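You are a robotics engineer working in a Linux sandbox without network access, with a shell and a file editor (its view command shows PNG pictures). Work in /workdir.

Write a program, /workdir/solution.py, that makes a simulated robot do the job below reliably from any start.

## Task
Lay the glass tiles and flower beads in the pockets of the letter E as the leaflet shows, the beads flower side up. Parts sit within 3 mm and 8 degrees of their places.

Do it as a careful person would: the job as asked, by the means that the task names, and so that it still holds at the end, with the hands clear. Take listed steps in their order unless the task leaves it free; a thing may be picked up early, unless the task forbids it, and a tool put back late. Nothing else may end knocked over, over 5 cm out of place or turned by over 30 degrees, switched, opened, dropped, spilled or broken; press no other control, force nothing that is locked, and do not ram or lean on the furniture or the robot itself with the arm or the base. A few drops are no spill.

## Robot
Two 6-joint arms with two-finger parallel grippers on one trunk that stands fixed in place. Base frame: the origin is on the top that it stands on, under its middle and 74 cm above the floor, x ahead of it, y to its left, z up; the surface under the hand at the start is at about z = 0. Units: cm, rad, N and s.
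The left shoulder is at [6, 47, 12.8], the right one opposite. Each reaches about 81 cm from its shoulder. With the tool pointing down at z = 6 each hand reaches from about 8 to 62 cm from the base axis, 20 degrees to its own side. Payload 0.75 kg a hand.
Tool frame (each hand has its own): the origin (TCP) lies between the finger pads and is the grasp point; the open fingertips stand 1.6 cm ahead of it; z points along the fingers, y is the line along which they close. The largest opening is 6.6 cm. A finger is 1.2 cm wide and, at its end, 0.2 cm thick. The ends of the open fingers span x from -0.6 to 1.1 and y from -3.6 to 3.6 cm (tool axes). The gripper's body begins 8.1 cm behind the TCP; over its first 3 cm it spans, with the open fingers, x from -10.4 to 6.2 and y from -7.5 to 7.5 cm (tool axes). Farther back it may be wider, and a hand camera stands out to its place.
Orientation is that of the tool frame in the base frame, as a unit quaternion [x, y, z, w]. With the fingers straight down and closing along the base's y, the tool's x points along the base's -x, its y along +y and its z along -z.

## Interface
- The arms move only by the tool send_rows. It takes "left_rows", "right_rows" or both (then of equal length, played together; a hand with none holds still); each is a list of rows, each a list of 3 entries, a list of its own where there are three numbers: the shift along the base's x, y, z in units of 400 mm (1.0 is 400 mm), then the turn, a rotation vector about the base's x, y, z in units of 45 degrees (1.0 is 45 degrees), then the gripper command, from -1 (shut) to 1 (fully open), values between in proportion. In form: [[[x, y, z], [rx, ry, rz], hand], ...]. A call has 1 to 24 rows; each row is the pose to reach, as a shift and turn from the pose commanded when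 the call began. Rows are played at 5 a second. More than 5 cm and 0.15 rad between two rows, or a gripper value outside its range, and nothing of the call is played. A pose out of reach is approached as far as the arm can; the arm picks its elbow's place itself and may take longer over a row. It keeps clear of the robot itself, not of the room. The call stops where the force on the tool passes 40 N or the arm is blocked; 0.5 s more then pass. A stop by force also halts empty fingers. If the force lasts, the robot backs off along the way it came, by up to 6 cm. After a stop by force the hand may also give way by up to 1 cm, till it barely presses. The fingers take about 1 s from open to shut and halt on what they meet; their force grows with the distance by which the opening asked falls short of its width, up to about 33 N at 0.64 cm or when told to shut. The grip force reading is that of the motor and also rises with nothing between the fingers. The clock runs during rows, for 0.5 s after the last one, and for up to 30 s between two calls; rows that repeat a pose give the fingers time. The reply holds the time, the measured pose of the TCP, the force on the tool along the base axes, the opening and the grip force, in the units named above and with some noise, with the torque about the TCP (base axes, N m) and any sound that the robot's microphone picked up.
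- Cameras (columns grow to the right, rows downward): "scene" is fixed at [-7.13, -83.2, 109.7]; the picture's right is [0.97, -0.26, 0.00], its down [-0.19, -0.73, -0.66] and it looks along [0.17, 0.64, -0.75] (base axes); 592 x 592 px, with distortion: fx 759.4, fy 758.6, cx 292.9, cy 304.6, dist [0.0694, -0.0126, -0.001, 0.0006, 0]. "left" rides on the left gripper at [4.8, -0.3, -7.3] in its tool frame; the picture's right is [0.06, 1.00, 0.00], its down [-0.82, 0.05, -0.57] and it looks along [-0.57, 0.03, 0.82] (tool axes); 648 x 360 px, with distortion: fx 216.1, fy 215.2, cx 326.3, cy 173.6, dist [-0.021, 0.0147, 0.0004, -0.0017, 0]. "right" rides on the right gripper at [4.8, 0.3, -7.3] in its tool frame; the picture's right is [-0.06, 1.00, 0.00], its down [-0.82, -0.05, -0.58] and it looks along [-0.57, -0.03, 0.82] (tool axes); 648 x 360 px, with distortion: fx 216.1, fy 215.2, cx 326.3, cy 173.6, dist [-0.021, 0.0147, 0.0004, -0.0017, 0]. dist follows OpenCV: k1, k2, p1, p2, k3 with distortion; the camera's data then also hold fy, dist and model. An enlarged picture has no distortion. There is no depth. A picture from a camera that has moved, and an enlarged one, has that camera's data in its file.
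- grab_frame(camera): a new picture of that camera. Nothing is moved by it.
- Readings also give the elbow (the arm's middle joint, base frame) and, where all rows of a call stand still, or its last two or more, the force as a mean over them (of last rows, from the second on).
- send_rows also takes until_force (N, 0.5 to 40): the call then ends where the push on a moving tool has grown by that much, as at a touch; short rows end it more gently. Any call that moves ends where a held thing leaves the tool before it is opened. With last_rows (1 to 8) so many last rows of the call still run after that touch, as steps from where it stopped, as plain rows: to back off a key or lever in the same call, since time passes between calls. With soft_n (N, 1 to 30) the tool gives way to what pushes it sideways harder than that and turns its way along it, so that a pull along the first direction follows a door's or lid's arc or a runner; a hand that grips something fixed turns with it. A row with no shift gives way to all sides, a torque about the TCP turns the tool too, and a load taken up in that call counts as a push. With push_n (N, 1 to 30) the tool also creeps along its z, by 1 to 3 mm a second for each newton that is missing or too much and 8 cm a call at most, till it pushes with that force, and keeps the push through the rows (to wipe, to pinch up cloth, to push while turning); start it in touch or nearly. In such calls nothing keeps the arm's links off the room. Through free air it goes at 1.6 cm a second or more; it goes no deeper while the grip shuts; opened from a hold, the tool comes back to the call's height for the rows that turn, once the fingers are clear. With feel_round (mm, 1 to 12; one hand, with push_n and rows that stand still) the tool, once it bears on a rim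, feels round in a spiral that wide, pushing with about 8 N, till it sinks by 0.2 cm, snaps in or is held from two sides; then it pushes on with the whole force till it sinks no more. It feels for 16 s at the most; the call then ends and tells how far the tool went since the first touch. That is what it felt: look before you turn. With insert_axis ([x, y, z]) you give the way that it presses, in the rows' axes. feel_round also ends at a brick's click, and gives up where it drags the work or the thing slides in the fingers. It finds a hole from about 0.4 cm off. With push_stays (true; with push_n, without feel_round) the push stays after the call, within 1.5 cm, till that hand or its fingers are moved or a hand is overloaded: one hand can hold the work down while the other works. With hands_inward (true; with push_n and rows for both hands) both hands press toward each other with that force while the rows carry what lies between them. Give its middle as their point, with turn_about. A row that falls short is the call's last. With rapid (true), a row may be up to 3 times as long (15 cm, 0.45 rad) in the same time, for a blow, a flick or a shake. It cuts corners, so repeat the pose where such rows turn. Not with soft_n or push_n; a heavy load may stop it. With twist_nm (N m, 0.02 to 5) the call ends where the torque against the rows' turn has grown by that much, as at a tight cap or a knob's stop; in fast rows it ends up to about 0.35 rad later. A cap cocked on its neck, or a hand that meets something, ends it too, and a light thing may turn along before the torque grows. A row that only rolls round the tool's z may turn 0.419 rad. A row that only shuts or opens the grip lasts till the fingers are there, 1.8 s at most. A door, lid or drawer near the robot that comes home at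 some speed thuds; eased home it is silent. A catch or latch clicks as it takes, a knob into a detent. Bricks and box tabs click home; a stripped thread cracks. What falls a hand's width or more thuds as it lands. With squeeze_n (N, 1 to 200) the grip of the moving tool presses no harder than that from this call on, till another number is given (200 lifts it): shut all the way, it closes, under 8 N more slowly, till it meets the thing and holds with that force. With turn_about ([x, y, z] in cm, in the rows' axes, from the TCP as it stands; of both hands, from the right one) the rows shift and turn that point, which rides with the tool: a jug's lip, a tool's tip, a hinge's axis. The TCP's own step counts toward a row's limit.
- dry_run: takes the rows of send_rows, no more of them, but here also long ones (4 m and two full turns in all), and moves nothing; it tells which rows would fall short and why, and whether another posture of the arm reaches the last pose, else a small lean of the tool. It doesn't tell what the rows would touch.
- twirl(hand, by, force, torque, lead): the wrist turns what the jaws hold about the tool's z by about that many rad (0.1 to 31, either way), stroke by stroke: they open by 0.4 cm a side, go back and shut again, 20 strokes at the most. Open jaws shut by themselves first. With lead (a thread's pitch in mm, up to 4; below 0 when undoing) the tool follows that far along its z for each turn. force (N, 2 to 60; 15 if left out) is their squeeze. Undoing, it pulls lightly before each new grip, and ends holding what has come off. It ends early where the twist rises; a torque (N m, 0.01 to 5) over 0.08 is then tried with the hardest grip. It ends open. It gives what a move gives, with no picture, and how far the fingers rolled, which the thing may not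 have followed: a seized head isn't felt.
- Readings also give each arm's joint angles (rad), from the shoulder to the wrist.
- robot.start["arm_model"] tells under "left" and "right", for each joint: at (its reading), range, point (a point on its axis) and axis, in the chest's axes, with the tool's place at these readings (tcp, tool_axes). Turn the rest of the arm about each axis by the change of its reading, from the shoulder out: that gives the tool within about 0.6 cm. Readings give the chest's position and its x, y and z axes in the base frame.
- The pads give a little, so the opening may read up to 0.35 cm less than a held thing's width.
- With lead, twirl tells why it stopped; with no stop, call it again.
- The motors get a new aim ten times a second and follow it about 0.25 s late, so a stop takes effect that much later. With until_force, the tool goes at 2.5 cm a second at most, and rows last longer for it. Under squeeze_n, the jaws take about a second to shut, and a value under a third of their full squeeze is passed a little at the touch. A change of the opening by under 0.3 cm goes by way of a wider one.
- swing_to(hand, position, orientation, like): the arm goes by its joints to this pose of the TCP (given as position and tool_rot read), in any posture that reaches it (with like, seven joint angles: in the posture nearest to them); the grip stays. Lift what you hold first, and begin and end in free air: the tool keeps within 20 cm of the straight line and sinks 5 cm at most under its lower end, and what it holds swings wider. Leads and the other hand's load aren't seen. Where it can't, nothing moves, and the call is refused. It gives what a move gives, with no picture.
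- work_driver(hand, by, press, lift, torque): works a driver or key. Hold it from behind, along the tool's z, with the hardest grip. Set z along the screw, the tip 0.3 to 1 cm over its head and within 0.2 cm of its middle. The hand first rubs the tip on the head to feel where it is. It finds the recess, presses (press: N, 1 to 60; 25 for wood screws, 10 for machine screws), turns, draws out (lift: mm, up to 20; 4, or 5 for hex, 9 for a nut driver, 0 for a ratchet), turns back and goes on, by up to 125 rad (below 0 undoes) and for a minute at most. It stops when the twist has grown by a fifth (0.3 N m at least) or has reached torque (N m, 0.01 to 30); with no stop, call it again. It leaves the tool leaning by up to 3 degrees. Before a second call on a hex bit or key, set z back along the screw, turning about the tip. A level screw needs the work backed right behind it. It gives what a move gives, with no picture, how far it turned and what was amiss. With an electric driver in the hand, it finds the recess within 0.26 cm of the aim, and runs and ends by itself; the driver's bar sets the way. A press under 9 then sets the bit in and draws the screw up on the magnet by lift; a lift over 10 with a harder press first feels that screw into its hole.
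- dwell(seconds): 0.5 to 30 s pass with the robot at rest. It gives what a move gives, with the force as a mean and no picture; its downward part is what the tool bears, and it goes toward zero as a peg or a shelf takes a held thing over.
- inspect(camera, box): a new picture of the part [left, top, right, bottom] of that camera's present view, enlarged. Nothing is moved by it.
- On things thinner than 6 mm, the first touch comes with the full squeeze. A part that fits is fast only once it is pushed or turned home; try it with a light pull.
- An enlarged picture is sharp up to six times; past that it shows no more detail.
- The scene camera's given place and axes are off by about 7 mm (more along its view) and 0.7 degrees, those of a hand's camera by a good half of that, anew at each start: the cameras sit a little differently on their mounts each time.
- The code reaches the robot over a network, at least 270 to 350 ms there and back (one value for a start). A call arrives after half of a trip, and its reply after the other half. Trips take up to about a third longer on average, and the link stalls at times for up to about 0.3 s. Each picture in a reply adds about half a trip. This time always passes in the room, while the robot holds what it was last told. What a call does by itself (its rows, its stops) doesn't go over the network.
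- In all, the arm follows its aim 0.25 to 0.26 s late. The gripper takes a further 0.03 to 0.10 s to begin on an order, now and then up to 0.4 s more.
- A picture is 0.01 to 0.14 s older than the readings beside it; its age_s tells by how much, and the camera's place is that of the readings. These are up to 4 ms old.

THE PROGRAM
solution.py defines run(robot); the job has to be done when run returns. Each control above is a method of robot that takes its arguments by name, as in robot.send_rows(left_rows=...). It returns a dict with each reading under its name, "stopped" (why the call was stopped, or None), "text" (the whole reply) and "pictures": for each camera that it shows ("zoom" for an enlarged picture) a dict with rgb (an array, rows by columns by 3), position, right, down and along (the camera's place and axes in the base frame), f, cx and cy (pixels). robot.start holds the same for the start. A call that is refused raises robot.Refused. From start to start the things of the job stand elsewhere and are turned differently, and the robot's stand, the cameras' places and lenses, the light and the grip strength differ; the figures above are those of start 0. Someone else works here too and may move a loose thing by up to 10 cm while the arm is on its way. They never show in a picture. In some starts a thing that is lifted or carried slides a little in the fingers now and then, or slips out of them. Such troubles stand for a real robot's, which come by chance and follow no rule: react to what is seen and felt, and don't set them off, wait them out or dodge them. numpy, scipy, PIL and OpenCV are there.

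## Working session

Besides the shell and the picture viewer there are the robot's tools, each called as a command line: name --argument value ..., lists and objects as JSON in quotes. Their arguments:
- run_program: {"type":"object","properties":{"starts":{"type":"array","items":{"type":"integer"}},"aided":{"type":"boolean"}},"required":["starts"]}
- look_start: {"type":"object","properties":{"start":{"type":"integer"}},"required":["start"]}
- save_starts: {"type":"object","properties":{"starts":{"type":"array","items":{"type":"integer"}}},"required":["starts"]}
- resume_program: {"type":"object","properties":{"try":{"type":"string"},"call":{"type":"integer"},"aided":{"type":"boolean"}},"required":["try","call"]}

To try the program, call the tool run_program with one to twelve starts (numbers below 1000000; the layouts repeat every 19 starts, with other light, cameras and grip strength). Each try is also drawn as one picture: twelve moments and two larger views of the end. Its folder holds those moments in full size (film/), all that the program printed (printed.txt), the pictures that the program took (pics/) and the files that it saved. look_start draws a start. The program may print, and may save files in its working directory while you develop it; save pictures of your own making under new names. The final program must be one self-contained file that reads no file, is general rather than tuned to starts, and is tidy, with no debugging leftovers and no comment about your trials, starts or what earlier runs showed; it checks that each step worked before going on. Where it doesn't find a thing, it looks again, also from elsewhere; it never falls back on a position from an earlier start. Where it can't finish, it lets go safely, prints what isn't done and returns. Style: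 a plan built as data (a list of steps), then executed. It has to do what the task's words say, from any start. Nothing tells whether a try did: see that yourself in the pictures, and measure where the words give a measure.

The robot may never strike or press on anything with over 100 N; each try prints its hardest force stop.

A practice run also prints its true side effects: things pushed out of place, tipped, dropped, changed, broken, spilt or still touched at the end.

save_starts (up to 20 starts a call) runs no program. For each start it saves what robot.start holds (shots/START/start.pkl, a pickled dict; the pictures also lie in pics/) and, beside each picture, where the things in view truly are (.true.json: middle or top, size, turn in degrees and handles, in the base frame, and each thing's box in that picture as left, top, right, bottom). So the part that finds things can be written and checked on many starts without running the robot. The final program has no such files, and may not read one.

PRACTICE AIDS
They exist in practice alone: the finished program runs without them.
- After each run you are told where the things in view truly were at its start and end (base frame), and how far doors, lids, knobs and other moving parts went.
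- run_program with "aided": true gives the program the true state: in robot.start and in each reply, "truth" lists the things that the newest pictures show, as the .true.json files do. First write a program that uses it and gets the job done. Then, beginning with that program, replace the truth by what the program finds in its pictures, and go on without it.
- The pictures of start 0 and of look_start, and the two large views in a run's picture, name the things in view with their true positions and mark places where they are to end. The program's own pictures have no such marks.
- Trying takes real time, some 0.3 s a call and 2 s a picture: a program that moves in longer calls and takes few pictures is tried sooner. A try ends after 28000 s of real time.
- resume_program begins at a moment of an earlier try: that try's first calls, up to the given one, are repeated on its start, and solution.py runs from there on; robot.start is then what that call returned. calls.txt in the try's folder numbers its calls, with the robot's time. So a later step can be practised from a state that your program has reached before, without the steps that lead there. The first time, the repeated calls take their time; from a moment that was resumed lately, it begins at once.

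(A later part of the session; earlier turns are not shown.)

```bash
cd /workdir && sed -n 1,360p dev/p6_job.py
```

```text
# ------------------------------------------------------------------ the job

LEAFLET_STEPS = [('green', [(0, 0), (0, 2), (3, 2), (6, 0), (6, 2)]),
                 ('yellow', [(0, 1), (2, 0), (4, 0), (6, 1)]),
                 ('blue', [(3, 0), (3, 3)]), ('red', [(0, 3), (6, 3)]),
                 ('white', [(1, 0), (3, 1), (5, 0)])]
COLOURS = {pocket: colour for colour, pockets in LEAFLET_STEPS for pocket in pockets}
REST = np.array([25, 0, 24, 0, 0])
ASLANT = np.radians(22)


class Job:
    def __init__(self, robot):
        self.robot, self.table = robot, Table()
        self.arms = [Arm(robot, 'left'), Arm(robot, 'right')]
        self.scenes, self.scene_error = [], np.eye(4)
        self.empty_spots = []     # where a hand looked for a part in vain
        self.searches = 0         # how often the whole table has been searched in vain
        self.setbacks = 0         # how many troubles have been recovered from
        self.last_place = None    # where a part was that has been moved
        self.lost = None          # the colour of a part that has fallen or sits badly, and about where it is
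        self.load = None          # the part that is held
        self.reviewed = []        # the pockets that have passed the last check
        self.trouble = None       # what has gone wrong and still has to be recovered from
        DEV['job'] = self  # DEV

    # moving

    def travel(self, arm, tip, *onward):
        """Move to a pose by a free route, if there is one and the onward poses are in reach from there."""
        for chain in routes(arm, tip, self.table.obstacles())[:3]:
            if arm.can_follow(chain + list(onward)):
                arm.follow(chain)
                log('   went', arm.side, arm.polar(tip), len(chain), (tip - arm.tip())[:3, 3] * 10)  # DEV
                return True
        log('   no route', arm.side, arm.polar(tip))  # DEV
        return False

    def park(self, arm):
        rest = arm.from_polar(*REST)
        if norm((arm.tip() - rest)[:3, 3]) > 4 and not self.travel(arm, rest):
            raise Trouble('the arm has no way back')

    def go(self, arm, tip, *onward):
        self.park(self.arms[arm is self.arms[0]])
        return self.travel(arm, tip, *onward)

    def view(self, arms, target, height, turn=0.0, slant=0.0, box=WIDE_BOX):
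        """Take a picture of a point from above or aslant, with whichever of these hands does it best."""
        lack = self.table.obstacles()
        options = [(cost, arm, tip) for arm in arms for cost, tip in viewpoints(arm, target, height, turn, slant, lack)]
        for _, arm, tip in sorted(options, key=lambda option: option[0])[:8]:
            arm.opening = SHUT if arm.holding() else WIDEST
            if self.go(arm, tip):
                return arm.look(box)
        raise Trouble('no hand can look there')

    def scene(self):
        high, wide = self.robot.start['pictures']['scene']['rgb'].shape[:2]
        pic = Picture(self.robot.inspect(camera='scene', box=[0, 0, wide, high])['pictures']['zoom'])
        pic.pose = pic.pose @ self.scene_error
        keep(pic)  # DEV
        return pic

    # finding the letter and the leaflet

    def find_letter(self, pic, least):
        """Search a whole picture for the letter."""
        hidden = self.hand_mask(pic)
        fits = [fit_letter(pic, inv(pic.pose) @ guess, 1.0, hidden, self.table.filled) for guess in letter_guesses(pic, hidden)]
        fit = max(fits, key=lambda fit: fit.found * fit.share)
        log('find letter', fit.found, fit.share, deg(pic.grounded(fit.pose, LETTER_TOP)))  # DEV
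        if fit.share < least or fit.found < 80:
            return False
        self.table.letter = pic.grounded(fit.pose, LETTER_TOP)
        return True

    def hand_mask(self, pic):
        """The pixels that the fingers and what they hold cover."""
        held = [carry(self.load.seen, 1.05 * self.load.shape.corners)] if self.load and pic.fingers else []
        return pic.mask(pic.fingers + held, 3)

    def track_letter(self, pic, doubt):
        """The letter's pose in a hand's picture, or None if it is not where it was."""
        guess, hidden = inv(pic.pose) @ self.table.letter, self.hand_mask(pic)
        fit = (seek_letter if doubt > 1.5 else fit_letter)(pic, guess, doubt, hidden, self.table.filled)
        if fit.share < 0.8 and doubt < 1.5:
            fit = fit_letter(pic, guess, 1.5, hidden, self.table.filled)
        log('  letter', fit.found, fit.share, deg(inv(self.table.letter) @ pic.pose @ fit.pose))  # DEV
        if fit.share < 0.65 or fit.found < 25 or apart(pic.pose @ fit.pose, self.table.letter) > max(1.8, doubt - 2.2):
            return None
        self.table.letter = pic.grounded(fit.pose, LETTER_TOP)
        return fit.pose

    def sight_letter(self, pic, arm, doubt):
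        """The letter's pose in a hand's picture. If it is gone, it is looked for from high up and with the scene camera."""
        seen = self.track_letter(pic, doubt)
        if seen is not None:
            return seen
        for turn in (0, 1.0, -1.0):
            if self.find_letter(self.view([arm], self.table.letter[:3, 3], 20, turn), 0.7):
                raise Trouble('the letter had been moved')
            self.park(arm)
            if self.find_letter(self.scene(), 0.5):
                raise Trouble('the letter had been moved')
        raise Trouble('the letter is not to be seen')

    def overviews(self):
        """Pictures of the whole table: the scene camera's, then the hands' from high up."""
        yield self.scenes[-1]
        for arm in self.arms:
            for lean in (0, 0.4):
                arm.sweep([38, 0.9 * arm.sign, 30, 0, lean])
                yield arm.look(WIDE_BOX)
            arm.sweep(REST)

    def get_bearings(self):
        """Draw the arms back, and find the letter and the leaflet behind it."""
        self.scenes.append(self.scene())
        for arm in self.arms:
            arm.sweep(REST)
        self.scenes.append(self.scene())
        table = self.table
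        for pic in self.overviews():
            if table.letter is None:
                self.find_letter(pic, 0.5)
            if table.letter is not None and table.leaflet is None:
                fit = fit_leaflet(pic, inv(pic.pose) @ shift(*table.letter[:2, 3] + [18, 0]), 20, self.hand_mask(pic))
                log('leaflet', fit.found, fit.share, deg(level(pic.pose @ fit.pose, 0)))  # DEV
                if fit.found > 50 and fit.share > 0.4:
                    table.leaflet = level(pic.pose @ fit.pose, 0)
            if table.leaflet is not None:
                return
        raise Trouble('the letter or the leaflet is not to be seen')

    def calibrate(self, arm):
        """Learn from three views of the letter where the fingertips and the camera truly are. Each view helps the next."""
        arm.views, pics, askance = [], [], 0.4 * np.sin(2 * self.setbacks)
        for height, turn in ((11, 0), (9, -0.8), (7, 0.8)):
            pics.append(self.view([arm], self.table.letter[:3, 3], height, turn * arm.sign + askance))
            fingers = fit_fingers(pics, arm.tip_as_given, arm.width)
            log('  fingers', fingers.share, deg(inv(arm.tip_as_given) @ fingers.pose))  # DEV
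            if fingers.share > 0.6:
                arm.tip_in_camera = fingers.pose
            arm.views.append((arm.tool(), self.sight_letter(arm.placed(pics[-1]), arm, 6)))
            letter = fit_errors([arm], self.table.letter)
            if letter is None:
                raise Trouble('the views of the letter do not agree')
            self.table.letter = letter
        if fingers.share <= 0.6:
            raise Trouble('the fingertips are not to be seen')
        arm.letter = letter

    def match_hands(self):
        """Make the two arms agree on where the letter is. One that saw it before it was moved looks again."""
        for arm in self.arms:
            self.sight_letter(self.view([arm], self.table.letter[:3, 3], 9), arm, 6)
            log('  again', deg(inv(arm.letter) @ self.table.letter))  # DEV
            if apart(self.table.letter, arm.letter) > 0.5 or abs(yaw_of(inv(arm.letter) @ self.table.letter)) > 0.03:
                self.calibrate(arm)
        letter = fit_errors(self.arms, self.table.letter)
        self.table.letter = self.table.letter if letter is None else letter
        log('  letter at', deg(self.table.letter))  # DEV

    def measure_leaflet(self):
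        """Correct the leaflet's place with a hand's camera, in a view where the fingers leave its sides free."""
        table = self.table
        for (height, turn), arm in product(((22, -1.0), (28, -0.4), (28, -1.5)), self.arms):
            pic = self.view([arm], table.letter[:3, 3] + [6, 0, 0], height, turn * arm.sign, box=WHOLE_BOX)
            fit = fit_leaflet(pic, inv(pic.pose) @ table.leaflet, 15, self.hand_mask(pic))
            log('leaflet by hand', fit.found, fit.share, deg(inv(table.leaflet) @ pic.pose @ fit.pose))  # DEV
            if fit.found > 90 and fit.share > 0.65:
                table.leaflet = level(pic.pose @ fit.pose, 0)
                return
        raise Trouble('the edges of the leaflet are not to be seen')

    # finding the parts

    def take_stock(self):
        """Set the scene camera right by the letter, and list the parts that it shows."""
        for arm in self.arms:
            self.park(arm)
        pic = self.scene()
        expected = inv(pic.pose) @ self.table.letter
        fit = fit_letter(pic, expected, 8.0, self.hand_mask(pic))
        turn = np.cross(*(T[:3, 3] / norm(T[:3, 3]) for T in (fit.pose, expected)))
        log('scene letter', fit.found, fit.share, deg(inv(self.table.letter) @ pic.grounded(fit.pose, LETTER_TOP)))  # DEV
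        if fit.share > 0.6 and fit.found > 80 and norm(turn) < 0.06:
            self.scene_error = twist(np.r_[0, 0, 0, turn])
        self.scenes[1:] = [pic]
        for pic in self.scenes[::-1]:
            pic.pose = pic.pose @ self.scene_error
            self.note_parts(pic)
        log('stock', turn * 1000, len(self.table.loose))  # DEV

    def note_parts(self, pic, spared=None):
        """Bring the list of loose parts up to date with a picture. A spared part stays on it, seen or not."""
        table = self.table
        view = Overview(pic, 0.9, 0.25, table.covered(pic) | self.hand_mask(pic))
        spots = [(xy, colour) for xy, colour in view.spots() if min(norm(xy - arm.shoulder[:2]) for arm in self.arms) < 72]
        for xy, colour in spots:
            part = min(table.loose, key=lambda part: part.distance(xy), default=None)
            if part is None or part.distance(xy) > 2.4:
                doubtful = colour == 'white' or not pic.fingers
                if not doubtful or all(norm(xy - empty) > 2.4 for empty in self.empty_spots):
                    table.loose.append(Part(colour, shift(*xy)))
                    log('  new part', colour, xy)  # DEV
            elif pic.fingers and view.shows(xy, 1.2) and (not part.measured or part.colour == 'white' != colour):
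                part.pose, part.measured = shift(*xy), False
                part.colour = part.colour if colour == 'white' else colour
        for part in table.loose[:]:
            unseen = part is not spared and all(part.distance(xy) > 2.4 for xy, _ in spots)
            if pic.fingers and not part.measured and unseen and view.shows(part.pose[:2, 3], 3.0):
                self.strike_off(part)

    def strike_off(self, part):
        log('  gone', part.colour, part.pose[:2, 3])  # DEV
        self.table.loose.remove(part)
        self.empty_spots.append(part.pose[:2, 3])

    def listed(self, colour):
        return [part for part in self.table.loose if part.colour == colour]

    def lookouts(self):
        """Where a search looks, from what height and with what turn. After a search in vain, the views differ."""
        offset, askance = 6 * rot_z(2.4 * self.searches)[0] * bool(self.searches), 0.8 * np.sin(2 * self.searches)
        last_place, self.last_place = self.last_place, None
        yield from ((last_place, 16, turn) for turn in (0, 1.5, -1.5) if last_place is not None)
        yield from ((spot + offset, 22, askance) for spot in grid([22, 36, 6, 50], [12, 35, -12, -35], [0]))
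        for part in sorted(self.table.loose, key=lambda part: part.colour != 'white'):      # glare can bleach any colour
            if not part.measured:
                yield part.pose[:3, 3], 8, askance

    def search(self, colour):
        """Look over the table until a loose part of this colour turns up."""
        for number, (target, height, turn) in enumerate(self.lookouts()):
            log('NOTE search', colour, target)  # DEV
            try:
                self.note_parts(self.view(self.arms, target, height, turn))
            except Trouble:
                self.recover()
            if number % 4 == 0 and not self.listed(colour):
                self.note_parts(self.scene())
            if self.listed(colour):
                return
        self.searches += 1
        self.empty_spots, self.lost = [], (colour, self.table.letter[:3, 3])
        raise Trouble(f'no {colour} part is to be seen')

    def measure(self, pic, part, doubt):
        """Fit a loose part in a hand's picture. Tells whether it is there and of the colour that it seemed to have."""
        hidden, guess = pic.mask(pic.fingers, 2), inv(pic.pose) @ part.pose
        if part.measured:
            spans, shapes = (doubt, doubt, doubt / 2, 0.12), [part.shape]
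        else:
            spans, shapes, guess = (1.0, 1.0, 0, np.pi / 4), [TILE, BEAD], guess @ shift(z=0.2)
        fits = [(fit_part(pic, guess, shape, spans, hidden), shape) for shape in shapes]
        fit, shape = max(fits, key=lambda pair: pair[0].score)
        if not part.astray and part.pose[2, 3] < LETTER_TOP / 2:
            fit = fit_lying(pic, fit, shape, hidden)
        colour = part_colour(pic, fit.pose, shape, hidden)
        log('  part', part.colour, colour, np.array([(f.share, f.score) for f, _ in fits]).ravel(), deg(inv(part.pose) @ pic.pose @ fit.pose), 'at', (pic.pose @ fit.pose)[:3, 3], abs(petals(pic, fit.pose)))  # DEV
        log('  outlined', fit.share, outlined(pic, fit.pose, shape, hidden))  # DEV
        if fit.share + outlined(pic, fit.pose, shape, hidden) < 1.2 or not colour or shape is not shape_of(colour):
            self.last_place = part.pose[:3, 3]
            if part.astray or any(part.distance(spot) < 1.5 for spot in self.empty_spots):
                self.lost = part.colour, self.last_place
            self.strike_off(part)
            return False
        turn = np.angle(petals(pic, fit.pose)) / 8 if shape.round and not part.astray else 0
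        part.seen = fit.pose @ flat(0, 0, 0, turn)
        part.pose = pic.pose @ part.seen if part.astray else level(pic.pose @ part.seen)
        expected, part.colour, part.measured = part.colour, colour, True
        return colour == expected

    def find_lost(self):
        """Look for the part that has fallen or sits badly. It may lie anyhow, and on the letter too."""
        (colour, near), table, self.lost = self.lost, self.table, None
        for height, turn in ((10, 0), (20, 1.5)):
            pic = self.view(self.arms, np.r_[near[:2], LETTER_TOP], height, turn)
            if apart(shift(*near), table.letter) < 20:
                self.track_letter(pic, 1.0)
            for middle in table.strays(pic, colour, near):
                part = self.examine(colour, middle)
                if part:
                    return part
        self.last_place = near * [1, 1, 0]

    def examine(self, colour, middle):
        """Fit a part of any attitude in two close pictures."""
        table, shape, found = self.table, shape_of(colour), []
        pics = [self.view(self.arms, middle, 6.5, turn, ASLANT / 2, AHEAD_BOX) for turn in (1.2, -1.2)]
        for pic, second in (pics, pics[::-1]):
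            hidden, hidden_second = pic.mask(pic.fingers, 2), second.mask(second.fingers, 2)
            sight = next((spot for spot in table.strays(pic, colour, middle) if norm(spot - middle) < 2.5), middle)
            for fit in fit_anyhow(pic, inv(pic.pose) @ shift(*sight), shape, hidden):
                place = pic.pose @ fit.pose
                if (table.can_lie(place, shape) and outlined(pic, fit.pose, shape, hidden) > 0.8
                        and part_colour(pic, fit.pose, shape, hidden) == colour):
                    other = fit_edges(second, inv(second.pose) @ place, shape.edges, (0.15, 0.15, 0.15, 0.02, 0.02, 0.02),
                                      (8, 5, 3, 2), 0.02, hidden=hidden_second)
                    upright = face_up(pic, fit.pose, shape) or face_up(second, other.pose, shape)
                    found.append(((fit.score + other.score) / 2, place, upright))
        score, place, upright = max(found, key=lambda match: match[0], default=(0, np.eye(4), False))
        log('NOTE examine', colour, middle, score, carry(place, [0, 0, 0.6]), np.degrees([tilt_of(place), yaw_of(place)]), upright)  # DEV
        if score < 0.42 or any(norm((place - other)[:3, 3]) < 0.8 for other in table.places(colour)):
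            return None
        part = Part(colour, place)
        part.measured, part.astray, part.upright = True, True, upright
        table.loose = [other for other in table.loose if other.measured or other.distance(place[:2, 3]) > 2] + [part]
        return part

    # choosing

    def picks(self, part):
        """The holds on a loose part. A tile in a tight place may also be taken off its middle."""
        period = np.pi if tilt_of(part.pose) > 0.6 else part.shape.period if part.measured else np.pi / 4
        lack = self.table.obstacles(but=part)
        found = holds(self.arms, part.pose, period, lack)
        if (found and found[0].cost < 2.5) or part.shape.round or part.astray:
            return found
        return holds(self.arms, part.pose, period, lack, (0, 0.6, -0.6))

    def drops(self, pocket):
        return holds(self.arms, self.table.seat(pocket), shape_of(COLOURS[pocket]).period, self.table.obstacles(letter=False))

    def choose(self, pocket):
        """The loose part for this pocket that leaves the best ones for the other pockets of its colour."""
        colour = COLOURS[pocket]
        if not self.listed(colour):
            self.search(colour)
        parts = self.listed(colour)
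        pockets = [pocket] + [p for p in COLOURS if COLOURS[p] == colour and p != pocket and p not in self.table.filled]
        picks, drops = [self.picks(part) for part in parts], [self.drops(p) for p in pockets]
        costs = np.array([[effort(pick, drop) + 3 * part.failures for part, pick in zip(parts, picks)] for drop in drops])
        log('choose', pocket, colour, costs.round(1).tolist())  # DEV
        costs[0] -= 2 * NO_WAY
        return parts[linear_sum_assignment(costs)[1][0]]

    def ways(self, part, pocket):
        """The holds on a part, the best first, each with whether it serves the pocket too."""
        picks, drops = self.picks(part), self.drops(pocket)
        direct = [(cost, pick, True) for cost, pick, _ in pairs(picks, drops)]
        relayed = [(pick.cost + RELAY_COST + (drops[0].cost if drops else 0), pick, False) for pick in picks]
        ways = {}
        for _, pick, serves in sorted(direct + relayed, key=lambda way: way[0] + 4 * part.shuns(way[1])):
            ways.setdefault(id(pick), (pick, serves))
        return list(ways.values())

    # handling

    def fetch(self, pocket):
        """Choose a part for a pocket, look at it closely and pick it up."""
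        if self.lost:
            self.find_lost()
        part = next((part for part in self.table.loose if part.astray), None) or self.choose(pocket)
        if part.astray and part.upright and part.colour == COLOURS[pocket] and self.table.holds(pocket, part.pose):
            self.table.loose.remove(part)
            return self.table.filled.append(pocket)
        part.failures += 1
```

```bash
cd /workdir && sed -n 360,680p dev/p6_job.py
```

```text
        part.failures += 1
        if not part.astray and not self.look_over(part, pocket):
            return
        last_resort = [(hold, False) for hold in askew_holds(self.arms, part.pose, self.table.obstacles(but=part))]
        for hold, serves in self.ways(part, pocket)[:8] + last_resort:
            hold.arm.opening = hold.opening
            a_little_nearer = shift(*rot_z(hold.arm.polar(hold.tip)[1]) @ [-0.3, 0, 0]) @ hold.tip
            if self.go(hold.arm, over(hold, hold.tip, 2.4), a_little_nearer):
                part.shunned.append(yaw_of(hold.tip))
                self.reach_round(part, hold)
                return self.lift(part, hold, serves and not part.astray)
        part.astray = False
        raise Trouble('the part is out of reach')

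    def look_over(self, part, pocket):
        """Measure a part and what stands round it from close by. Tells whether it is there and suits the pocket."""
        table, ways, part.measured = self.table, self.ways(part, pocket), False
        if part.failures > 4:
            self.strike_off(part)
            return False
        pic = self.view([ways[0][0].arm] if ways else self.arms, part.pose[:3, 3] + [0, 0, 0.6], 8)
        if table.from_letter(part.pose[:3, 3]) < 4:
            self.track_letter(pic, 1.0)
        self.note_parts(pic, part)
        if not self.measure(pic, part, 1.0):
            return False
        part.tray = Overview(pic, TRAY_HIGH, 0.12, table.covered(pic)).tray_beside(part.pose[:2, 3])
        if part.tray is not None: log('  tray', (inv(part.tray) @ part.pose)[:2, 3] - TRAY_HALF)  # DEV
        return part.colour == COLOURS[pocket]

    def sight_part(self, part, hold, doubt):
        """Look at a part from between the fingers, and tell where their tips have to go."""
        if not self.measure(hold.arm.look(CLOSE_BOX), part, doubt):
            raise Trouble('the part is not where it was')
        return grip_pose(part.pose, yaw_of(hold.tip if hold.askew else part.pose), hold.lean, hold.offset)

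    def reach_round(self, part, hold):
        """Lower the fingers round a part, looking as they go down. If they rest on something, they are narrowed."""
        arm = hold.arm
        log('pick', arm.side, part.colour, part.pose[:3, 3], arm.polar(hold.tip), hold.cost, hold.opening, "NOTE offset" * bool(hold.offset), "NOTE askew" * hold.askew)  # DEV
        part.pose = turned_like(part.pose, yaw_of(hold.tip), part.shape.period)
        tip = self.sight_part(part, hold, 0.9)
        arm.step(over(hold, tip, 1.1), turn=True)
        for opening, leeway in ((hold.opening, 0.13), (AMPLE if hold.askew else NARROW - 0.1, 0.32)):
            arm.opening = opening
            arm.settle(over(hold, tip, 1.0), (opening - 2.2) / 5, 0.4, 3)
            if (arm.tip() - tip)[2, 3] > 1.45:
                raise Trouble('something is in the way of the fingers')
            for _ in range(2):
                arm.settle(tip, 0.2, 0.09, 2)
                tip = self.sight_part(part, hold, 0.3)
                miss = (arm.tip() - tip)[:3, 3]
                log('  grip miss', miss * 10)  # DEV
                if norm(miss[:2]) < 0.3 and -0.13 < miss[2] < leeway:
                    return
            log('NOTE second descent')  # DEV
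        raise Trouble('the fingers do not get round the part')

    def lift(self, part, hold, ready):
        """Shut the fingers and lift the part. They square it to themselves, unless they catch it by its corners."""
        arm = hold.arm
        arm.grip(SHUT)
        too_wide = arm.width > 2 * PART_HALF + 0.05
        if too_wide and not hold.askew:
            arm.grip(ROOMY)
            raise Trouble('the fingers have caught more than the part')
        self.table.loose.remove(part)
        self.load, part.arm, part.ready, part.failures = part, arm, ready, 0
        x, _, z = carry(part.held, [0, 0, PART_HIGH / 2])
        skew = yaw_of(part.pose) - yaw_of(arm.tip()) if hold.askew and (too_wide or part.shape.round) else 0
        part.seen = arm.tip_in_camera @ pose(rot_y(np.pi + part.lean), (x, 0, z)) @ flat(0, 0, -PART_HIGH / 2, skew)
        log('  shut', arm.width, deg(pose(rot_y(np.pi)) @ part.held))  # DEV
        arm.step(over(hold, arm.tip(), 2.5))
        self.check_load()

    def check_load(self):
        """Make sure that the part is still held, and see how it sits in the fingers."""
        part = self.load
        if not part.arm.holding():
            raise Trouble('the part is not in the fingers')
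        pic = part.arm.look(CLOSE_BOX)
        fit = fit_held(pic, part.seen, part.shape, pic.mask(pic.fingers, 1))
        log('  held', part.arm.width, fit.share, fit.score, deg(inv(part.seen) @ fit.pose))  # DEV
        if fit.share > 0.55:
            part.seen = fit.pose
        elif not part.arm.still_holding():
            raise Trouble('the part has slipped out')
        if fit.share <= 0.55 or not part.held_well():
            part.ready = False
            log('NOTE poor hold')  # DEV
        log('  grip height', deg(pose(rot_y(np.pi)) @ part.held))  # DEV

    def carrying_look(self):
        """A wide picture from the carrying hand. If the part has slid in the fingers, it is measured afresh."""
        part, arm = self.load, self.load.arm
        pic = arm.look(WIDE_BOX)
        fit = fit_edges(pic, part.seen, part.shape.sunk.details, (0.2, 0.1, 0.005, 0.005, 0.005, 0.03), (3, 2, 2), 0.02,
                        hidden=pic.mask(pic.fingers, 1))
        log('  still', arm.width, fit.share, fit.score, deg(inv(part.seen) @ fit.pose))  # DEV
        if not arm.holding() or fit.share < 0.65 or norm((fit.pose - part.seen)[:3, 3]) > 0.05:
            self.check_load()
        return pic

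    def bringing(self, place, height, turn=True):
        """The tip pose that brings the held part to a height over a place."""
        held = self.load.held
        axes = place if turn else self.load.arm.tip() @ held
        return pose(axes[:3, :3], place[:3, 3] + [0, 0, height]) @ inv(held)

    def sight_pocket(self, pocket, doubt):
        """The pose of a pocket's seat as the carrying hand sees it, and the held part's pose in that seat's frame."""
        part, arm = self.load, self.load.arm
        pic = self.carrying_look()
        letter = self.sight_letter(pic, arm, doubt)
        seat = turned_like(pic.pose @ letter @ seat_in_letter(pocket), yaw_of(pic.pose @ part.seen), part.shape.period)
        log('  MISS', deg(inv(seat) @ pic.pose @ part.seen), arm.reading[arm.side + '_ft_force'])  # DEV
        return seat, untwist(inv(seat) @ pic.pose @ part.seen)

    def insert(self, pocket):
        """Carry the held part over its pocket, line it up by sight, set it in and let go."""
        part, arm, lack = self.load, self.load.arm, self.table.obstacles(letter=False)
        options = puts(part, self.table.seat(pocket), lack)[:4]
        put = next((put for put in options if self.go(arm, shift(z=2.2) @ put.tip)), None)
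        lean, lowered, bias = part.lean, 0, np.zeros(2)
        if put: log('drop', pocket, arm.polar(put.tip), put.cost, put.opening)  # DEV
        for attempt in range(20 if put else 0):
            seat, miss = self.sight_pocket(pocket, 0.5 if attempt else 4)
            height, askew = miss[2], norm(miss[3:])
            if not part.ready:
                return
            if lowered and height + PART_HALF * norm(miss[3:5]) < 0.32 and np.abs(miss[:2]).max() < 0.17:
                if height > 0.1:
                    arm.step(self.bringing(seat, -0.03, turn=False), touching=True)
                self.release(put.opening)
                self.table.filled.append(pocket)
                if not self.verdicts(arm.look(WIDE_BOX), [pocket])[pocket]:
                    self.confirm(pocket)
                return
            if abs(part.lean - lean) > 0.1:
                raise Trouble('the part has swung in the fingers')
            if lowered and height < POCKET_DEPTH + 0.08:      # it rests on the rim: aim off the other way
                bias = np.clip(0.7 * bias - 0.5 * miss[:2], -0.09, 0.09)
                log('  bias', bias * 10)  # DEV
            seat, off = seat @ shift(*bias), np.abs(miss[:2] - bias).max()
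            aligned = off < (0.105 if attempt < 8 else 0.14) and askew < 0.05 and height < 1.1
            lowered = lowered + 1 if aligned and lowered < 2 else 0
            if lowered:
                arm.step(self.bringing(seat, 0.22 - 0.12 * lowered, turn=False), touching=True)
            elif askew > 0.05 or off > 0.45 or height > 2:
                arm.step(self.bringing(seat, 1.45), turn=True)
            else:
                arm.step(self.bringing(seat, 0.75, turn=False))
        part.ready = False
        raise Trouble('the part does not go into its pocket')

    def release(self, opening):
        arm, self.load = self.load.arm, None
        arm.grip(opening)
        arm.step(shift(z=2.4) @ arm.tip())

    def free_places(self, drops, tilt, lack):
        """Spots on the bare table for the held part, each with the way to put it there. The handiest come first."""
        part, arm, table = self.load, self.load.arm, self.table
        ground, options = Overview(self.scenes[-1], 0, 0.25, table.covered(self.scenes[-1])), []
        spots = [spot for spot in grid(np.arange(10, 45, 3.0), np.arange(-36, 37, 3.0), [0])
                 if lack(pointing(spot + [0, 0, GRIP_HEIGHT], 0), WIDEST) < 0.1 and table.room(spot) > 5.5]
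        middle = np.mean([arm.shoulder] + [drop.arm.shoulder for drop in drops[:1]], 0) * [0, 0.45, 0] + [18, 0, 0]
        for spot in sorted(spots, key=lambda spot: norm(spot - middle)):
            place = flat(*spot, yaw_of(table.letter))
            for put in puts(part, place, lack, tilt)[:1] if len(options) < 24 and ground.plain(spot[:2]) else []:
                onward = effort(holds(self.arms, place, part.shape.period, lack), drops) if drops else 0
                options.append((put.cost + onward, spot, put))
        return [(spot, put) for _, spot, put in sorted(options, key=lambda option: option[0])]

    def set_down(self, pocket=None):
        """Lay the held part on the table, from where it goes well into its pocket; failing that, where it came from."""
        part, arm, table, lack = self.load, self.load.arm, self.table, self.table.obstacles()
        tilt = part.lean - np.clip(part.lean, *LEAN_RANGE)
        options = [(spot, put, 4.5) for spot, put in self.free_places(self.drops(pocket) if pocket else [], tilt, lack)[:8]]
        options += [(part.pose[:3, 3], put, 2.8) for put in puts(part, level(part.pose), lack, tilt)[:2]]
        for spot, put, room in options:
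            log('set down', spot, arm.polar(put.tip), tilt)  # DEV
            place = put.tip @ part.held
            above = [shift(z=6) @ put.tip @ shift(x=back) for back in (3, 0)]
            if not any(np.isfinite(arm.strain(tip)) and self.go(arm, tip) for tip in above):
                continue
            self.note_parts(self.carrying_look())
            if table.room(spot) > room and self.go(arm, self.bringing(place, 1.5)):
                arm.step(self.bringing(place, 0.7), turn=True)
                for height in (0, -0.2):
                    arm.step(self.bringing(place, height, turn=False), touching=True)
                log('  put', (arm.tip() @ part.held)[:3, 3])  # DEV
                table.loose.append(Part(part.colour, level(arm.tip() @ part.held, 0)))
                return self.release(ROOMY)
        raise Trouble('there is no room to lay the part down')

    # checking

    def verdicts(self, pic, pockets):
        """For each of these pockets, whether a picture shows it well filled. None if it does not tell."""
        letter = self.track_letter(pic, 0.5)
        return {pocket: None if letter is None else judge_seat(pic, letter @ seat_in_letter(pocket), COLOURS[pocket])
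                for pocket in pockets}

    def confirm(self, pocket):
        """Look at a filled pocket from several sides. If the part sits badly, the pocket counts as empty again."""
        verdicts = []
        for turn in (0, 1.2, -1.2, 2.2):
            log('NOTE unconfirmed', pocket)  # DEV
            top = carry(self.table.seat(pocket), [0, 0, PART_HIGH])
            verdicts.append(self.verdicts(self.view(self.arms, top, 5.5, turn, ASLANT), [pocket])[pocket])
            if verdicts[-1]:
                return
        if verdicts.count(False) > 1:
            self.table.filled.remove(pocket)
            self.lost = COLOURS[pocket], self.table.seat(pocket)[:3, 3]
            raise Trouble('the part does not sit in its pocket')

    # the steps

    def fill(self, pocket):
        """Get the right part into a pocket, by way of the table if one hand cannot do it alone."""
        for _ in range(10):
            if pocket in self.table.filled:
                return
            if not self.load:
                self.fetch(pocket)
            elif self.load.ready and self.load.colour == COLOURS[pocket]:
                self.insert(pocket)
            else:
                self.set_down(pocket)
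        raise Trouble('the pocket is still empty')

    def review(self):
        """Look over all the pockets once more."""
        table = self.table
        for row in (0, 3, 6):
            pic = self.view(self.arms, carry(table.letter, pocket_at((row, 1.5))), 7, slant=ASLANT / 2)
            verdicts = self.verdicts(pic, [pocket for pocket in table.filled if pocket not in self.reviewed])
            self.reviewed += [pocket for pocket in verdicts if verdicts[pocket]]

    def put_right(self, pocket):
        """Take a closer look at a pocket that did not pass the review, and fill it if need be."""
        if pocket in self.table.filled and pocket not in self.reviewed:
            self.confirm(pocket)
        self.fill(pocket)

    def empty_hands(self):
        if self.load:
            self.set_down()

    def recover(self):
        """After a trouble: note a lost part, and lift the hands clear, straight up or else along the fingers."""
        self.trouble, self.setbacks = None, self.setbacks + 1
        if self.load and not self.load.arm.still_holding():
            self.lost, self.load = (self.load.colour, self.load.arm.tip()[:3, 3]), None
        for arm, straight_up in product(self.arms, (True, False)):
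            tip, rise = arm.tip(), CRUISE - arm.tip()[2, 3]
            if rise > (0.5 if straight_up else 1.2):
                try:
                    arm.step(shift(z=rise) @ tip if straight_up else tip @ shift(z=-rise))
                except (Trouble, self.robot.Refused):
                    continue


# ------------------------------------------------------------------ the plan

Step = namedtuple('Step', 'stage name action args')


def make_plan(job):
    """The steps in their order. If the preparing fails, the work is left out, but never the ending."""
    return ([Step('prepare', 'find the letter and the leaflet', job.get_bearings, ())]
            + [Step('prepare', f'calibrate the {arm.side} hand', job.calibrate, (arm,)) for arm in job.arms]
            + [Step('prepare', 'match the two hands', job.match_hands, ()),
               Step('work', 'measure the leaflet', job.measure_leaflet, ()),
               Step('work', 'list the parts', job.take_stock, ())]
            + [Step('work', f'lay {describe(pocket)}', job.fill, (pocket,)) for pocket in COLOURS]
            + [Step('work', 'review the pockets', job.review, ())]
            + [Step('work', f'put right {describe(pocket)}', job.put_right, (pocket,)) for pocket in COLOURS]
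            + [Step('end', 'empty the hands', job.empty_hands, ())]
            + [Step('end', f'draw the {arm.side} hand back', job.park, (arm,)) for arm in job.arms])


def describe(pocket):
    kind = 'bead' if COLOURS[pocket] in BEADS else 'tile'
    return f'the {COLOURS[pocket]} {kind} of row {pocket[0] + 1}, column {pocket[1] + 1}'


def carry_out(job, step):
    """Take a step, afresh after each trouble. Tells whether it has succeeded."""
    for _ in range(6):
        try:
            if job.trouble:
                job.recover()
            step.action(*step.args)
            return True
        except Exception as trouble:
            log('TROUBLE', trouble, '' if isinstance(trouble, Trouble) else 'Traceback ' + traceback.format_exc())  # DEV
            job.trouble = trouble
    print(f'Could not {step.name}: {job.trouble}.')
    return False


def run(robot):
    job, prepared = Job(robot), True
    for step in make_plan(job):
        if prepared or step.stage == 'end':
            log('=====', step.name)  # DEV
            if not carry_out(job, step) and step.stage == 'prepare':
                prepared = False
    for pocket in COLOURS:
        if pocket not in job.table.filled:
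            print(f'Not done: {describe(pocket)} does not sit in its pocket.')
```

```bash
cd /workdir && cat dev/p5_table.py dev/p1_geom.py dev/p9_dev.py
```

```text
# ------------------------------------------------------------------ what stands on the table

GRIP_HEIGHT, CRUISE = 0.62, 5.8
AMPLE, ROOMY, NARROW = 4.5, 3.7, 2.9
LEAN_RANGE = np.radians([-33, 43])
# The robot's own body as capsules: two ends, the radius, and the radius that the arms refuse to enter.
ROBOT_BODY = [((0, 0, -9), (0, 0, 1), 4.6, 4.6), ((0, 0, 5), (-12, 0, 56), 2.6, 2.6),
              ((6, 47, 0), (6, 47, 13), 7.0, 9.4), ((6, -47, 0), (6, -47, 13), 7.0, 9.4)]


class Part:
    """A loose part. Until it is measured from close by, its turn is unknown and its colour a guess."""

    def __init__(self, colour, at):
        self.colour, self.pose, self.measured, self.failures = colour, at, False, 0
        self.tray = None       # the pose of a tray that stands beside it
        self.shunned = []      # the yaws of the holds that have failed on it
        self.seen = None       # its pose in the frame of the camera that measured it last
        self.arm = None        # the arm that holds it
        self.astray = False    # whether it has fallen, and may lie tilted or on the letter
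        self.upright = True    # whether any flower is on top
        self.ready = False     # whether it is held so that it can go straight into its pocket

    @property
    def shape(self):
        return shape_of(self.colour)

    @property
    def held(self):
        """Its pose in the tip frame of the hand that holds it."""
        return inv(self.arm.tip_in_camera) @ self.seen

    @property
    def lean(self):
        """The lean of the holding hand at which it is level."""
        return np.arctan2(-self.held[0, 2], -self.held[2, 2])

    def held_well(self):
        """Whether the hand stays clear of the letter when it sets the part into a pocket."""
        lowest = carry(inv(self.held), hand_points(2 * PART_HALF)[0])[:, 2].min()
        return lowest > POCKET_DEPTH - 0.2 and LEAN_RANGE[0] - 0.08 < self.lean < LEAN_RANGE[1]

    def shuns(self, hold):
        """How often the fingers have failed to close on it from about this direction."""
        return sum(abs(wrap(yaw_of(hold.tip) - yaw, np.pi)) < 0.6 for yaw in self.shunned)

    def distance(self, xy):
        return norm(self.pose[:2, 3] - xy[:2])


@lru_cache
def hand_points(opening):
    """Points on the fingers, the camera and the gripper's body in the tip frame, and the room that each wants."""
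    fingers = [(x, side * (opening / 2 + y), -back) for back in (0, 0.4, 0.9, 1.5, 2.2, 3, 4.5, 7) for side in (1, -1)
               for x in (-0.5 - 0.37 * back, 0, 0.5 + 0.2 * back) for y in (0.1 * back, 0.15 + 0.455 * back)]
    body = grid(np.linspace(-10.85, 5.75, 7), np.linspace(-7.5, 7.5, 5), [-9.65])
    camera = [(x, y, z) for x, z in ((6.3, -7.5), (7.7, -9.55)) for y in (-2.3, 0, 2.3)]
    points = np.vstack([fingers, camera, body, body[::2] - [0, 0, 4], body[::2] * [0.7, 0.7, 2.3]])
    return points, np.minimum(0.3 - 0.12 * points[:, 2], 1.5)


def grip_pose(place, yaw, lean, offset):
    """Where the fingertips go to hold a part whose underside is at this place, offset ahead of its middle."""
    centre = carry(place, [0, 0, PART_HIGH / 2]) + offset * rot_z(yaw)[:, 0]
    return pointing(centre + [0, 0, GRIP_HEIGHT - PART_HIGH / 2 + 0.25 * abs(np.sin(lean))], yaw, lean)


class Table:
    """What is known of the letter, the leaflet and the parts."""

    def __init__(self):
        self.letter = self.leaflet = None
        self.loose, self.filled = [], []

    def seat(self, pocket):
        """The pose of a part that sits in a pocket."""
        return self.letter @ seat_in_letter(pocket)

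    def holds(self, pocket, place):
        """Whether a part at this place sits in a pocket."""
        offset = inv(self.seat(pocket)) @ place
        return norm(offset[:3, 3]) < 0.3 and tilt_of(offset) < 0.09

    def can_lie(self, place, shape):
        """Whether a part could lie like this: neither in the air, nor inside the letter or a part in its pocket."""
        middle = carry(inv(self.letter) @ place, [0, 0, PART_HIGH / 2])
        return (-0.5 < carry(place, shape.corners)[:, 2].min() < LETTER_TOP + (0.3 if tilt_of(place) > 0.09 else 1.1)
                and not any(np.all((bar.min(0) < middle) & (middle < bar.max(0) - [0, 0, 0.3])) for bar in LETTER_BARS)
                and all(norm(middle - pocket_at(pocket)) > 1 for pocket in self.filled))

    def places(self, colour):
        """The poses of the parts of a colour that are in their pockets or have been measured on the table."""
        return ([self.seat(pocket) for pocket in self.filled if COLOURS[pocket] == colour]
                + [part.pose for part in self.loose if part.colour == colour and part.measured])

    def from_letter(self, spot):
        return norm(np.maximum(np.abs(carry(inv(self.letter), spot))[:2] - OUTLINE.max(0)[:2], 0))

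    def room(self, spot):
        """The distance from a point on the table to the nearest part or to the letter."""
        return min([self.from_letter(spot) + PART_HALF] + [part.distance(spot) for part in self.loose])

    def covered(self, pic, letter=True):
        """The pixels in which no loose part is looked for."""
        camera = inv(pic.pose)
        bodies = [carry(camera @ self.leaflet, LEAFLET + np.sign(LEAFLET - [5, 0, 0]) * [0.7, 1.2, 1.2])]
        bodies += [carry(camera, 1.1 * radius * circle(12) + centre)
                   for a, b, radius, _ in ROBOT_BODY for centre in np.linspace(a, b, 24) if centre[2] > -1]
        if letter:
            bodies += [carry(camera @ self.letter, bar + 0.3 * np.sign(bar - bar.mean(0))) for bar in LETTER_BARS]
            bodies += [carry(camera @ self.seat(pocket), 1.2 * TILE.corners) for pocket in self.filled]
        return pic.mask(bodies + pic.fingers, 3)

    def strays(self, pic, colour, near):
        """Points on the lines of sight on which a picture may show a part of this colour that is not accounted for."""
        known = [carry(inv(pic.pose) @ place, 1.05 * TILE.corners) for place in self.places(colour)]
        return Overview(pic, LETTER_TOP, 0.2, self.covered(pic, letter=False) | pic.mask(known)).patches(colour, near)

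    def obstacles(self, but=None, letter=True):
        """A function that tells how badly a hand lacks room: 0 not at all, 1 when it touches something."""
        boxes = [(self.letter @ shift(*bar.mean(0)), np.ptp(bar, axis=0) / 2) for bar in LETTER_BARS if letter]
        boxes += [(self.seat(pocket), (PART_HALF, PART_HALF, PART_HIGH)) for pocket in self.filled]
        boxes += [(part.pose, (PART_HALF, PART_HALF, PART_HIGH) if part.measured else (1.3, 1.3, 1.4))
                  for part in self.loose if part is not but]
        boxes.append((np.eye(4), (200, 200, 0)))
        if but and but.tray is not None:
            boxes.append((but.tray, (TRAY_HALF, TRAY_HALF, TRAY_HIGH + but.pose[2, 3])))
        frames, halves = np.array([inv(T) for T, _ in boxes]), np.array([half for _, half in boxes])
        slope = np.array([-LEAFLET_HIGH, LEAFLET_RUN]) / np.hypot(LEAFLET_HIGH, LEAFLET_RUN)
        leaflet = inv(self.leaflet)

        def lack(tip, opening):
            points, wanted = hand_points(opening)
            points = carry(tip, points)
            beyond = np.abs(points @ frames[:, :3, :3].transpose(0, 2, 1) + frames[:, None, :3, 3]) - halves[:, None]
            gaps = [(norm(np.maximum(beyond, 0), axis=-1) + np.minimum(beyond.max(-1), 0)).min(0)]
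            x, y, z = carry(leaflet, points).T
            gaps.append(np.max([slope @ [x, z], np.abs(y) - LEAFLET_HALF, x - LEAFLET_DEEP, z - LEAFLET_HIGH], 0) - 0.5)
            for a, b, _, radius in ROBOT_BODY:
                axis = np.subtract(b, a)
                foot = a + np.clip((points - a) @ axis / (axis @ axis), 0, 1)[:, None] * axis
                gaps.append(np.maximum(norm(points - foot, axis=1) - radius, -0.15))
            gap = np.min(gaps, 0)
            return max(0, np.max(1 - gap / np.where(gap > 0, wanted, 0.3)))
        return lack


# ------------------------------------------------------------------ choosing poses and routes

LEANS = {np.radians(degrees): cost for degrees, cost in
         ((0, 0), (12, 0.6), (-12, 0.7), (22, 1.5), (-22, 1.6), (32, 3.0), (-32, 3.0))}
RELAY_COST, NO_WAY = 6.0, 1000.0
Hold = namedtuple('Hold', 'cost arm tip opening lean offset askew', defaults=[False])


def over(hold, tip, height):
    """A pose on the way down to a hold. An askew one is approached along the fingers."""
    ahead = -np.tan(hold.lean) if hold.askew else hold.offset / 2.4
    return shift(*height * rot_z(yaw_of(tip)) @ [ahead, 0, 1]) @ tip


def pose_cost(arm, tip, opening, lack):
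    strain = max(arm.strain(tip), arm.strain(shift(z=max(CRUISE - tip[2, 3], 0)) @ tip))
    if np.isinf(strain):
        return np.inf
    tight = lack(tip, opening)
    return strain + 4 * tight ** 2 if tight < 1.7 else np.inf


def rated(arm, tip, lack, lean=0.0, offset=0.0):
    """A hold with its cost, and with the opening that leaves the fingers enough room."""
    cost, opening = pose_cost(arm, tip, ROOMY, lack), ROOMY
    if cost > 1.2 and np.isfinite(arm.strain(tip)):
        cost, opening = min((cost, opening), (pose_cost(arm, tip, NARROW, lack) + 0.6, NARROW))
    return Hold(cost + LEANS[lean] / 2 + 2 * abs(offset), arm, tip, opening, lean, offset)


def easiest(options):
    return sorted((hold for hold in options if np.isfinite(hold.cost)), key=lambda hold: hold.cost)


def turns(period):
    return np.arange(0, 2 * np.pi - 0.01, period)


def holds(arms, place, period, lack, offsets=(0,)):
    """Every way to have the fingers round a part at this place, the easiest first."""
    return easiest(rated(arm, grip_pose(place, yaw_of(place) + turn, lean, offset), lack, lean, offset)
                   for arm, lean, turn, offset in product(arms, LEANS, turns(period), offsets))


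def askew_holds(arms, place, lack):
    """The last resort very near a shoulder or very far: leaning all the way along the arm, however the part is turned."""
    found = []
    for arm, (lean, side), offset in product(arms, ((-0.66, 1), (0.75, -1)), (0, 0.35)):
        tip = grip_pose(place, arm.polar(place)[1], lean, side * offset)
        found.append(Hold(pose_cost(arm, tip, AMPLE, lack) + offset, arm, tip, AMPLE, lean, side * offset, True))
    return easiest(found)


def puts(part, place, lack, tilt=0.0):
    """Every way to have a held part on a place, level or tilted, the easiest first."""
    resting = pose(rot_y(tilt), (0, 0, -carry(pose(rot_y(tilt)), part.shape.corners)[:, 2].min()))
    return easiest(rated(part.arm, place @ flat(0, 0, 0, turn) @ resting @ inv(part.held), lack)
                   for turn in turns(part.shape.period))


def pairs(picks, drops):
    """The picks and drops that suit each other, with their cost, the easiest first."""
    return sorted(((pick.cost + drop.cost, pick, drop) for pick, drop in product(picks, drops)
                   if pick.arm is drop.arm and pick.lean == drop.lean), key=lambda pair: pair[0])


def effort(picks, drops):
    """The cost of the best way from a place to a pocket, with or without a stop on the table."""
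    if not picks or not drops:
        return NO_WAY
    return min([picks[0].cost + drops[0].cost + RELAY_COST] + [cost for cost, _, _ in pairs(picks, drops)[:1]])


def routes(arm, goal, lack):
    """Chains of poses to a goal: up, round the shoulder and down. The roomiest comes first."""
    start, end = arm.polar(arm.tip()), arm.polar(goal)
    near = norm((arm.tip() - goal)[:2, 3]) < 12
    found = []
    for lift, (inner, outer) in product((0, 7, 15), ((0, 99), (22, 99), (22, 40), (26, 26))):
        raised = [np.r_[p[:2], max(p[2], CRUISE + lift), p[3:]] for p in (start, end)]
        drawn = [np.r_[np.clip(p[0], inner, outer), p[1:]] for p in raised]
        corners, chain, aloft = [start, raised[0], drawn[0], drawn[1], raised[1], end], [], []
        for leg, (a, b) in enumerate(zip(corners, corners[1:])):
            d = b - a
            size = max(norm([d[0], d[1] * max(a[0], b[0]), d[2]]) / 4.4, np.hypot(d[1] + d[3], d[4]) / 0.14)
            if size > 0.05:
                poses = [arm.from_polar(*a + d * s) for s in np.linspace(0, 1, int(size) + 2)[1:]]
                chain += poses + poses[-1:]
                aloft += poses if 0 < leg < 4 else []
        if all(np.isfinite(arm.strain(tip)) for tip in aloft):
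            tight = max([lack(shift(z=-0.7) @ tip, max(arm.opening, 2.2)) for tip in aloft[:-1]], default=0)
            found.append((5 * tight + 0.02 * len(chain), chain[:-1] or [goal]))
            if tight == 0 and (near or len(found) > 3):
                break
    return [chain for cost, chain in sorted(found, key=lambda route: route[0]) if cost < 10]


def viewpoints(arm, target, height, turn, slant, lack):
    """Poses from which the hand's camera sees a point, the easiest first."""
    x, y = (target - arm.shoulder)[:2]
    found = []
    for lean, more, lift in product(np.radians([0, 15, -15, 22, 30, -30]), (0, 0.5, -0.5, 1.2, -1.2, 2, -2), (0, 5)):
        hand = pointing([0, 0, height + lift], np.arctan2(y, x) + turn + more, lean)
        camera, sight = (hand @ inv(arm.tip_in_camera))[:3, 3], hand[:3, :3] @ [-0.2, 0, 1]
        tip = shift(*(target - camera - sight * (target[2] - camera[2]) / sight[2])) @ hand
        cost = pose_cost(arm, tip, WIDEST, lack) + (2 + 4 * slant) * abs(lean - slant) + abs(more) + 0.15 * lift
        found.append((cost + 0.3 * max(0, 20 - arm.polar(tip)[0]), tip))
    return [view for view in sorted(found, key=lambda view: view[0]) if np.isfinite(view[0])]

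# ------------------------------------------------------------------ geometry

def pose(rot=np.eye(3), at=(0, 0, 0)):
    T = np.eye(4)
    T[:3, :3], T[:3, 3] = rot, at
    return T


def shift(x=0.0, y=0.0, z=0.0):
    return pose(at=(x, y, z))


def carry(T, points):
    return np.asarray(points, float) @ T[:3, :3].T + T[:3, 3]


def rot_y(a):
    return np.array([[np.cos(a), 0, np.sin(a)], [0, 1, 0], [-np.sin(a), 0, np.cos(a)]])


def rot_z(a):
    return np.array([[np.cos(a), -np.sin(a), 0], [np.sin(a), np.cos(a), 0], [0, 0, 1]])


def rotvec(R):
    return Rotation.from_matrix(R).as_rotvec()


def twist(v):
    """The pose of a shift v[:3] and a rotation vector v[3:]."""
    return pose(Rotation.from_rotvec(v[3:]).as_matrix(), v[:3])


def untwist(T):
    return np.r_[T[:3, 3], rotvec(T[:3, :3])]


def wrap(a, period=2 * np.pi):
    return (a + period / 2) % period - period / 2


def yaw_of(T):
    return np.arctan2(-T[0, 1], T[1, 1])


def tilt_of(T):
    return np.arccos(np.clip(T[2, 2], -1, 1))


def flat(x, y, z, yaw):
    return pose(rot_z(yaw), (x, y, z))


def level(T, z=None):
    return flat(T[0, 3], T[1, 3], T[2, 3] if z is None else z, yaw_of(T))


def apart(a, b):
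    """The level distance between two poses."""
    return norm((a - b)[:2, 3])


def turned_like(T, yaw, period):
    """The same pose of a symmetric thing, with its frame turned as near as can be to a yaw."""
    return T @ flat(0, 0, 0, period * np.round(wrap(yaw - yaw_of(T)) / period))


def pointing(at, yaw, lean=0.0):
    """A hand pointing down; with a lean it points towards its yaw and away from its camera."""
    return pose(rot_z(yaw) @ rot_y(np.pi - lean), at)


def grid(*axes):
    return np.stack(np.meshgrid(*axes, indexing='ij'), -1).reshape(-1, len(axes))



import pickle, time, traceback
DEV = dict(clock=0.0, pics=[], job=None, t0=time.process_time())
np.set_printoptions(precision=2, suppress=True, linewidth=200)


def log(*args):
    text = ' '.join('%.2f' % a if isinstance(a, float) else str(a) for a in args)
    with open('log.txt', 'a') as f:
        f.write('%6.1f p%d %s\n' % (DEV['clock'], len(DEV['pics']) - 1, text))


def keep(pic, arm=None, reply={}):
    t = DEV['job'].table
    e = dict(f=pic.f, centre=pic.centre, pose=pic.pose.copy(), letter=t.letter, leaflet=t.leaflet, filled=list(t.filled),
             loose=[(p.colour, p.pose, p.measured) for p in t.loose], clock=DEV['clock'])
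    if arm:
        e.update(side=arm.side, tool=arm.tool(), tip=pic.pose @ arm.tip_in_camera, tic=arm.tip_in_camera, width=arm.width, errors=arm.errors,
                 seen=DEV['job'].load.seen if DEV['job'].load else None, truth=reply.get('truth'))
    DEV['pics'].append(e)
    if len(DEV['pics']) % 10 == 0:
        dump()


def dump():
    pickle.dump(DEV['pics'], open('log.pkl', 'wb'))


def deg(T):
    return untwist(T) * [10, 10, 10, 57.3, 57.3, 57.3]


real_run = run


def run(robot):
    try:
        real_run(robot)
    except Exception:
        log(traceback.format_exc())
        print(traceback.format_exc()[-900:])
    log('cpu', time.process_time() - DEV['t0'])
    dump()
```

```bash
cd /workdir && cat dev/probe_fr.py dev/t_sag.py build.py; ls runs 2>/dev/null | tail -5; ls | head -50
```

```text
def real_run(robot):
    job = Job(robot); rng = np.random.default_rng(1); data = []
    real = robot.send_rows
    class R:
        start, Refused, dry_run = robot.start, robot.Refused, robot.dry_run
        @staticmethod
        def send_rows(**k):
            r = real(**k); side = list(k)[0].split('_')[0]
            data.append((side, k[side + '_rows'], {n: r[side + '_' + n] for n in ('position', 'tool_rot', 'joint angles', 'ft_force')}, tag[0]))
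            return r
    tag = ['move']
    for arm in job.arms:
        arm.robot = R
        arm.sweep(REST)
    for arm, (out, bearing, turn, lean) in zip(job.arms, ((47, 1.0, 0.7, 0), (55, 1.1, -0.9, 0.2))):
        tag[0] = 'move'
        arm.sweep([out, bearing * arm.sign, 14, turn, lean]); arm.sweep([out, bearing * arm.sign, 7, turn, lean])
        home = arm.joints(arm.aim()); band = arm.dead_band(arm.aim()); cur = home.copy()
        def play(qs):
            base, b2 = arm.aim(), arm.forward(cur)
            aims = []
            for q in qs:
                T = arm.forward(q)
                aims.append(pose(T[:3, :3] @ b2[:3, :3].T @ base[:3, :3], base[:3, 3] + T[:3, 3] - b2[:3, 3]))
            arm.send(aims); cur[:] = qs[-1]
        for style in ('ramp3', 'ramp8', 'ramp20', 'degauss1', 'degauss2'):
            tag[0] = style
            for k in range(18):
                goal = home + rng.choice([-1, 1], 6) * band + rng.normal(size=6) * 0.005
                if style.startswith('ramp'):
                    n = int(style[4:]); play([cur + (goal - cur) * s for s in np.arange(1, n + 1) / n] + [goal])
                else:
                    hold = int(style[-1]); n = 22 // hold
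                    play([goal + (-1) ** i * (band * 1.5 + 0.002) * (1 - i / n) for i in range(n) for _ in range(hold)] + [goal])
        tag[0] = 'move'
        arm.sweep([30, 1.0 * arm.sign, 22, 0, 0]); arm.sweep(REST)
    pickle.dump((dict((k, v) for k, v in robot.start.items() if k != 'pictures'), data), open('fr.pkl', 'wb'))
import glob,re,numpy as np
np.set_printoptions(precision=1,suppress=True,linewidth=200)
num=lambda s:[float(x) for x in re.findall(r'-?\d+\.?\d*(?:e-?\d+)?',s)]
W=[];G=[]
for d in sorted(glob.glob('/workdir/runs/0[1-3]*')):
    if int(d.split('/')[-1][:3])<19: continue
    try: L=open(d+'/log.txt').read().splitlines()
    except: continue
    out=None
    for i,l in enumerate(L):
        if ' went ' in l:
            b=re.findall(r'\[(.*?)\]',l); p,r=num(b[0]),num(b[1]); W.append(p+r)
        if ' pick ' in l: out=num(re.findall(r'\[(.*?)\]',l)[1])
        if ' shut ' in l and out:
            h=[x for x in L[i:i+5] if ' held ' in x]
            G.append((d.split('/')[-1],l.split()[1],out[0],out[4],num(re.findall(r'\[(.*?)\]',h[0])[0]) if h else [99]*6))
W=np.array(W)
for a in range(10,70,5):
    m=(W[:,0]>=a)&(W[:,0]<a+5)&(W[:,2]<13)
    if m.sum(): print(a,m.sum(),'below (mm) pct 0,1,50,90,99,100',np.percentile(W[m,7],[0,1,50,90,99,100]))
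for a in range(10,70,5):
    z=np.array([g[4][2] for g in G if a<=g[2]<a+5])
    if len(z): print(a,len(z),'held z',np.percentile(z,[0,5,50,95,100]))
for g in G:
    if abs(g[4][2])>2.5: print(g)
import sys,re
final='final' in sys.argv
parts='p0_head p1_geom p2_vision p3_models p3b_parts p4_arm p5_table p6_job'.split()
text='\n\n\n'.join(open(f'/workdir/dev/{p}.py').read().strip('\n') for p in parts)+'\n'
if final:
    text=''.join(l for l in text.splitlines(True) if not l.rstrip().endswith('# DEV'))
else:
    text+=open('/workdir/dev/p9_dev.py').read()
    for a in sys.argv[1:]:
        if a.endswith('.py'): text+='\n'+open(a).read()
compile(text,'solution.py','exec')
open('/workdir/solution.py','w').write(text)
print(len(text.splitlines()),'lines')
030_start70018
030_start70019
031_start567901
031_start70015
031_start70017
a1.py
a2.py
a3.py
a4.py
a5.py
build.py
dev
dev_011
dev_014
dev_019
dev_020
dev_023
dev_026
drift.py
m1.py
mont.py
pics
push.py
rep.py
runs
shots
solution.py
start0
swings.py
```

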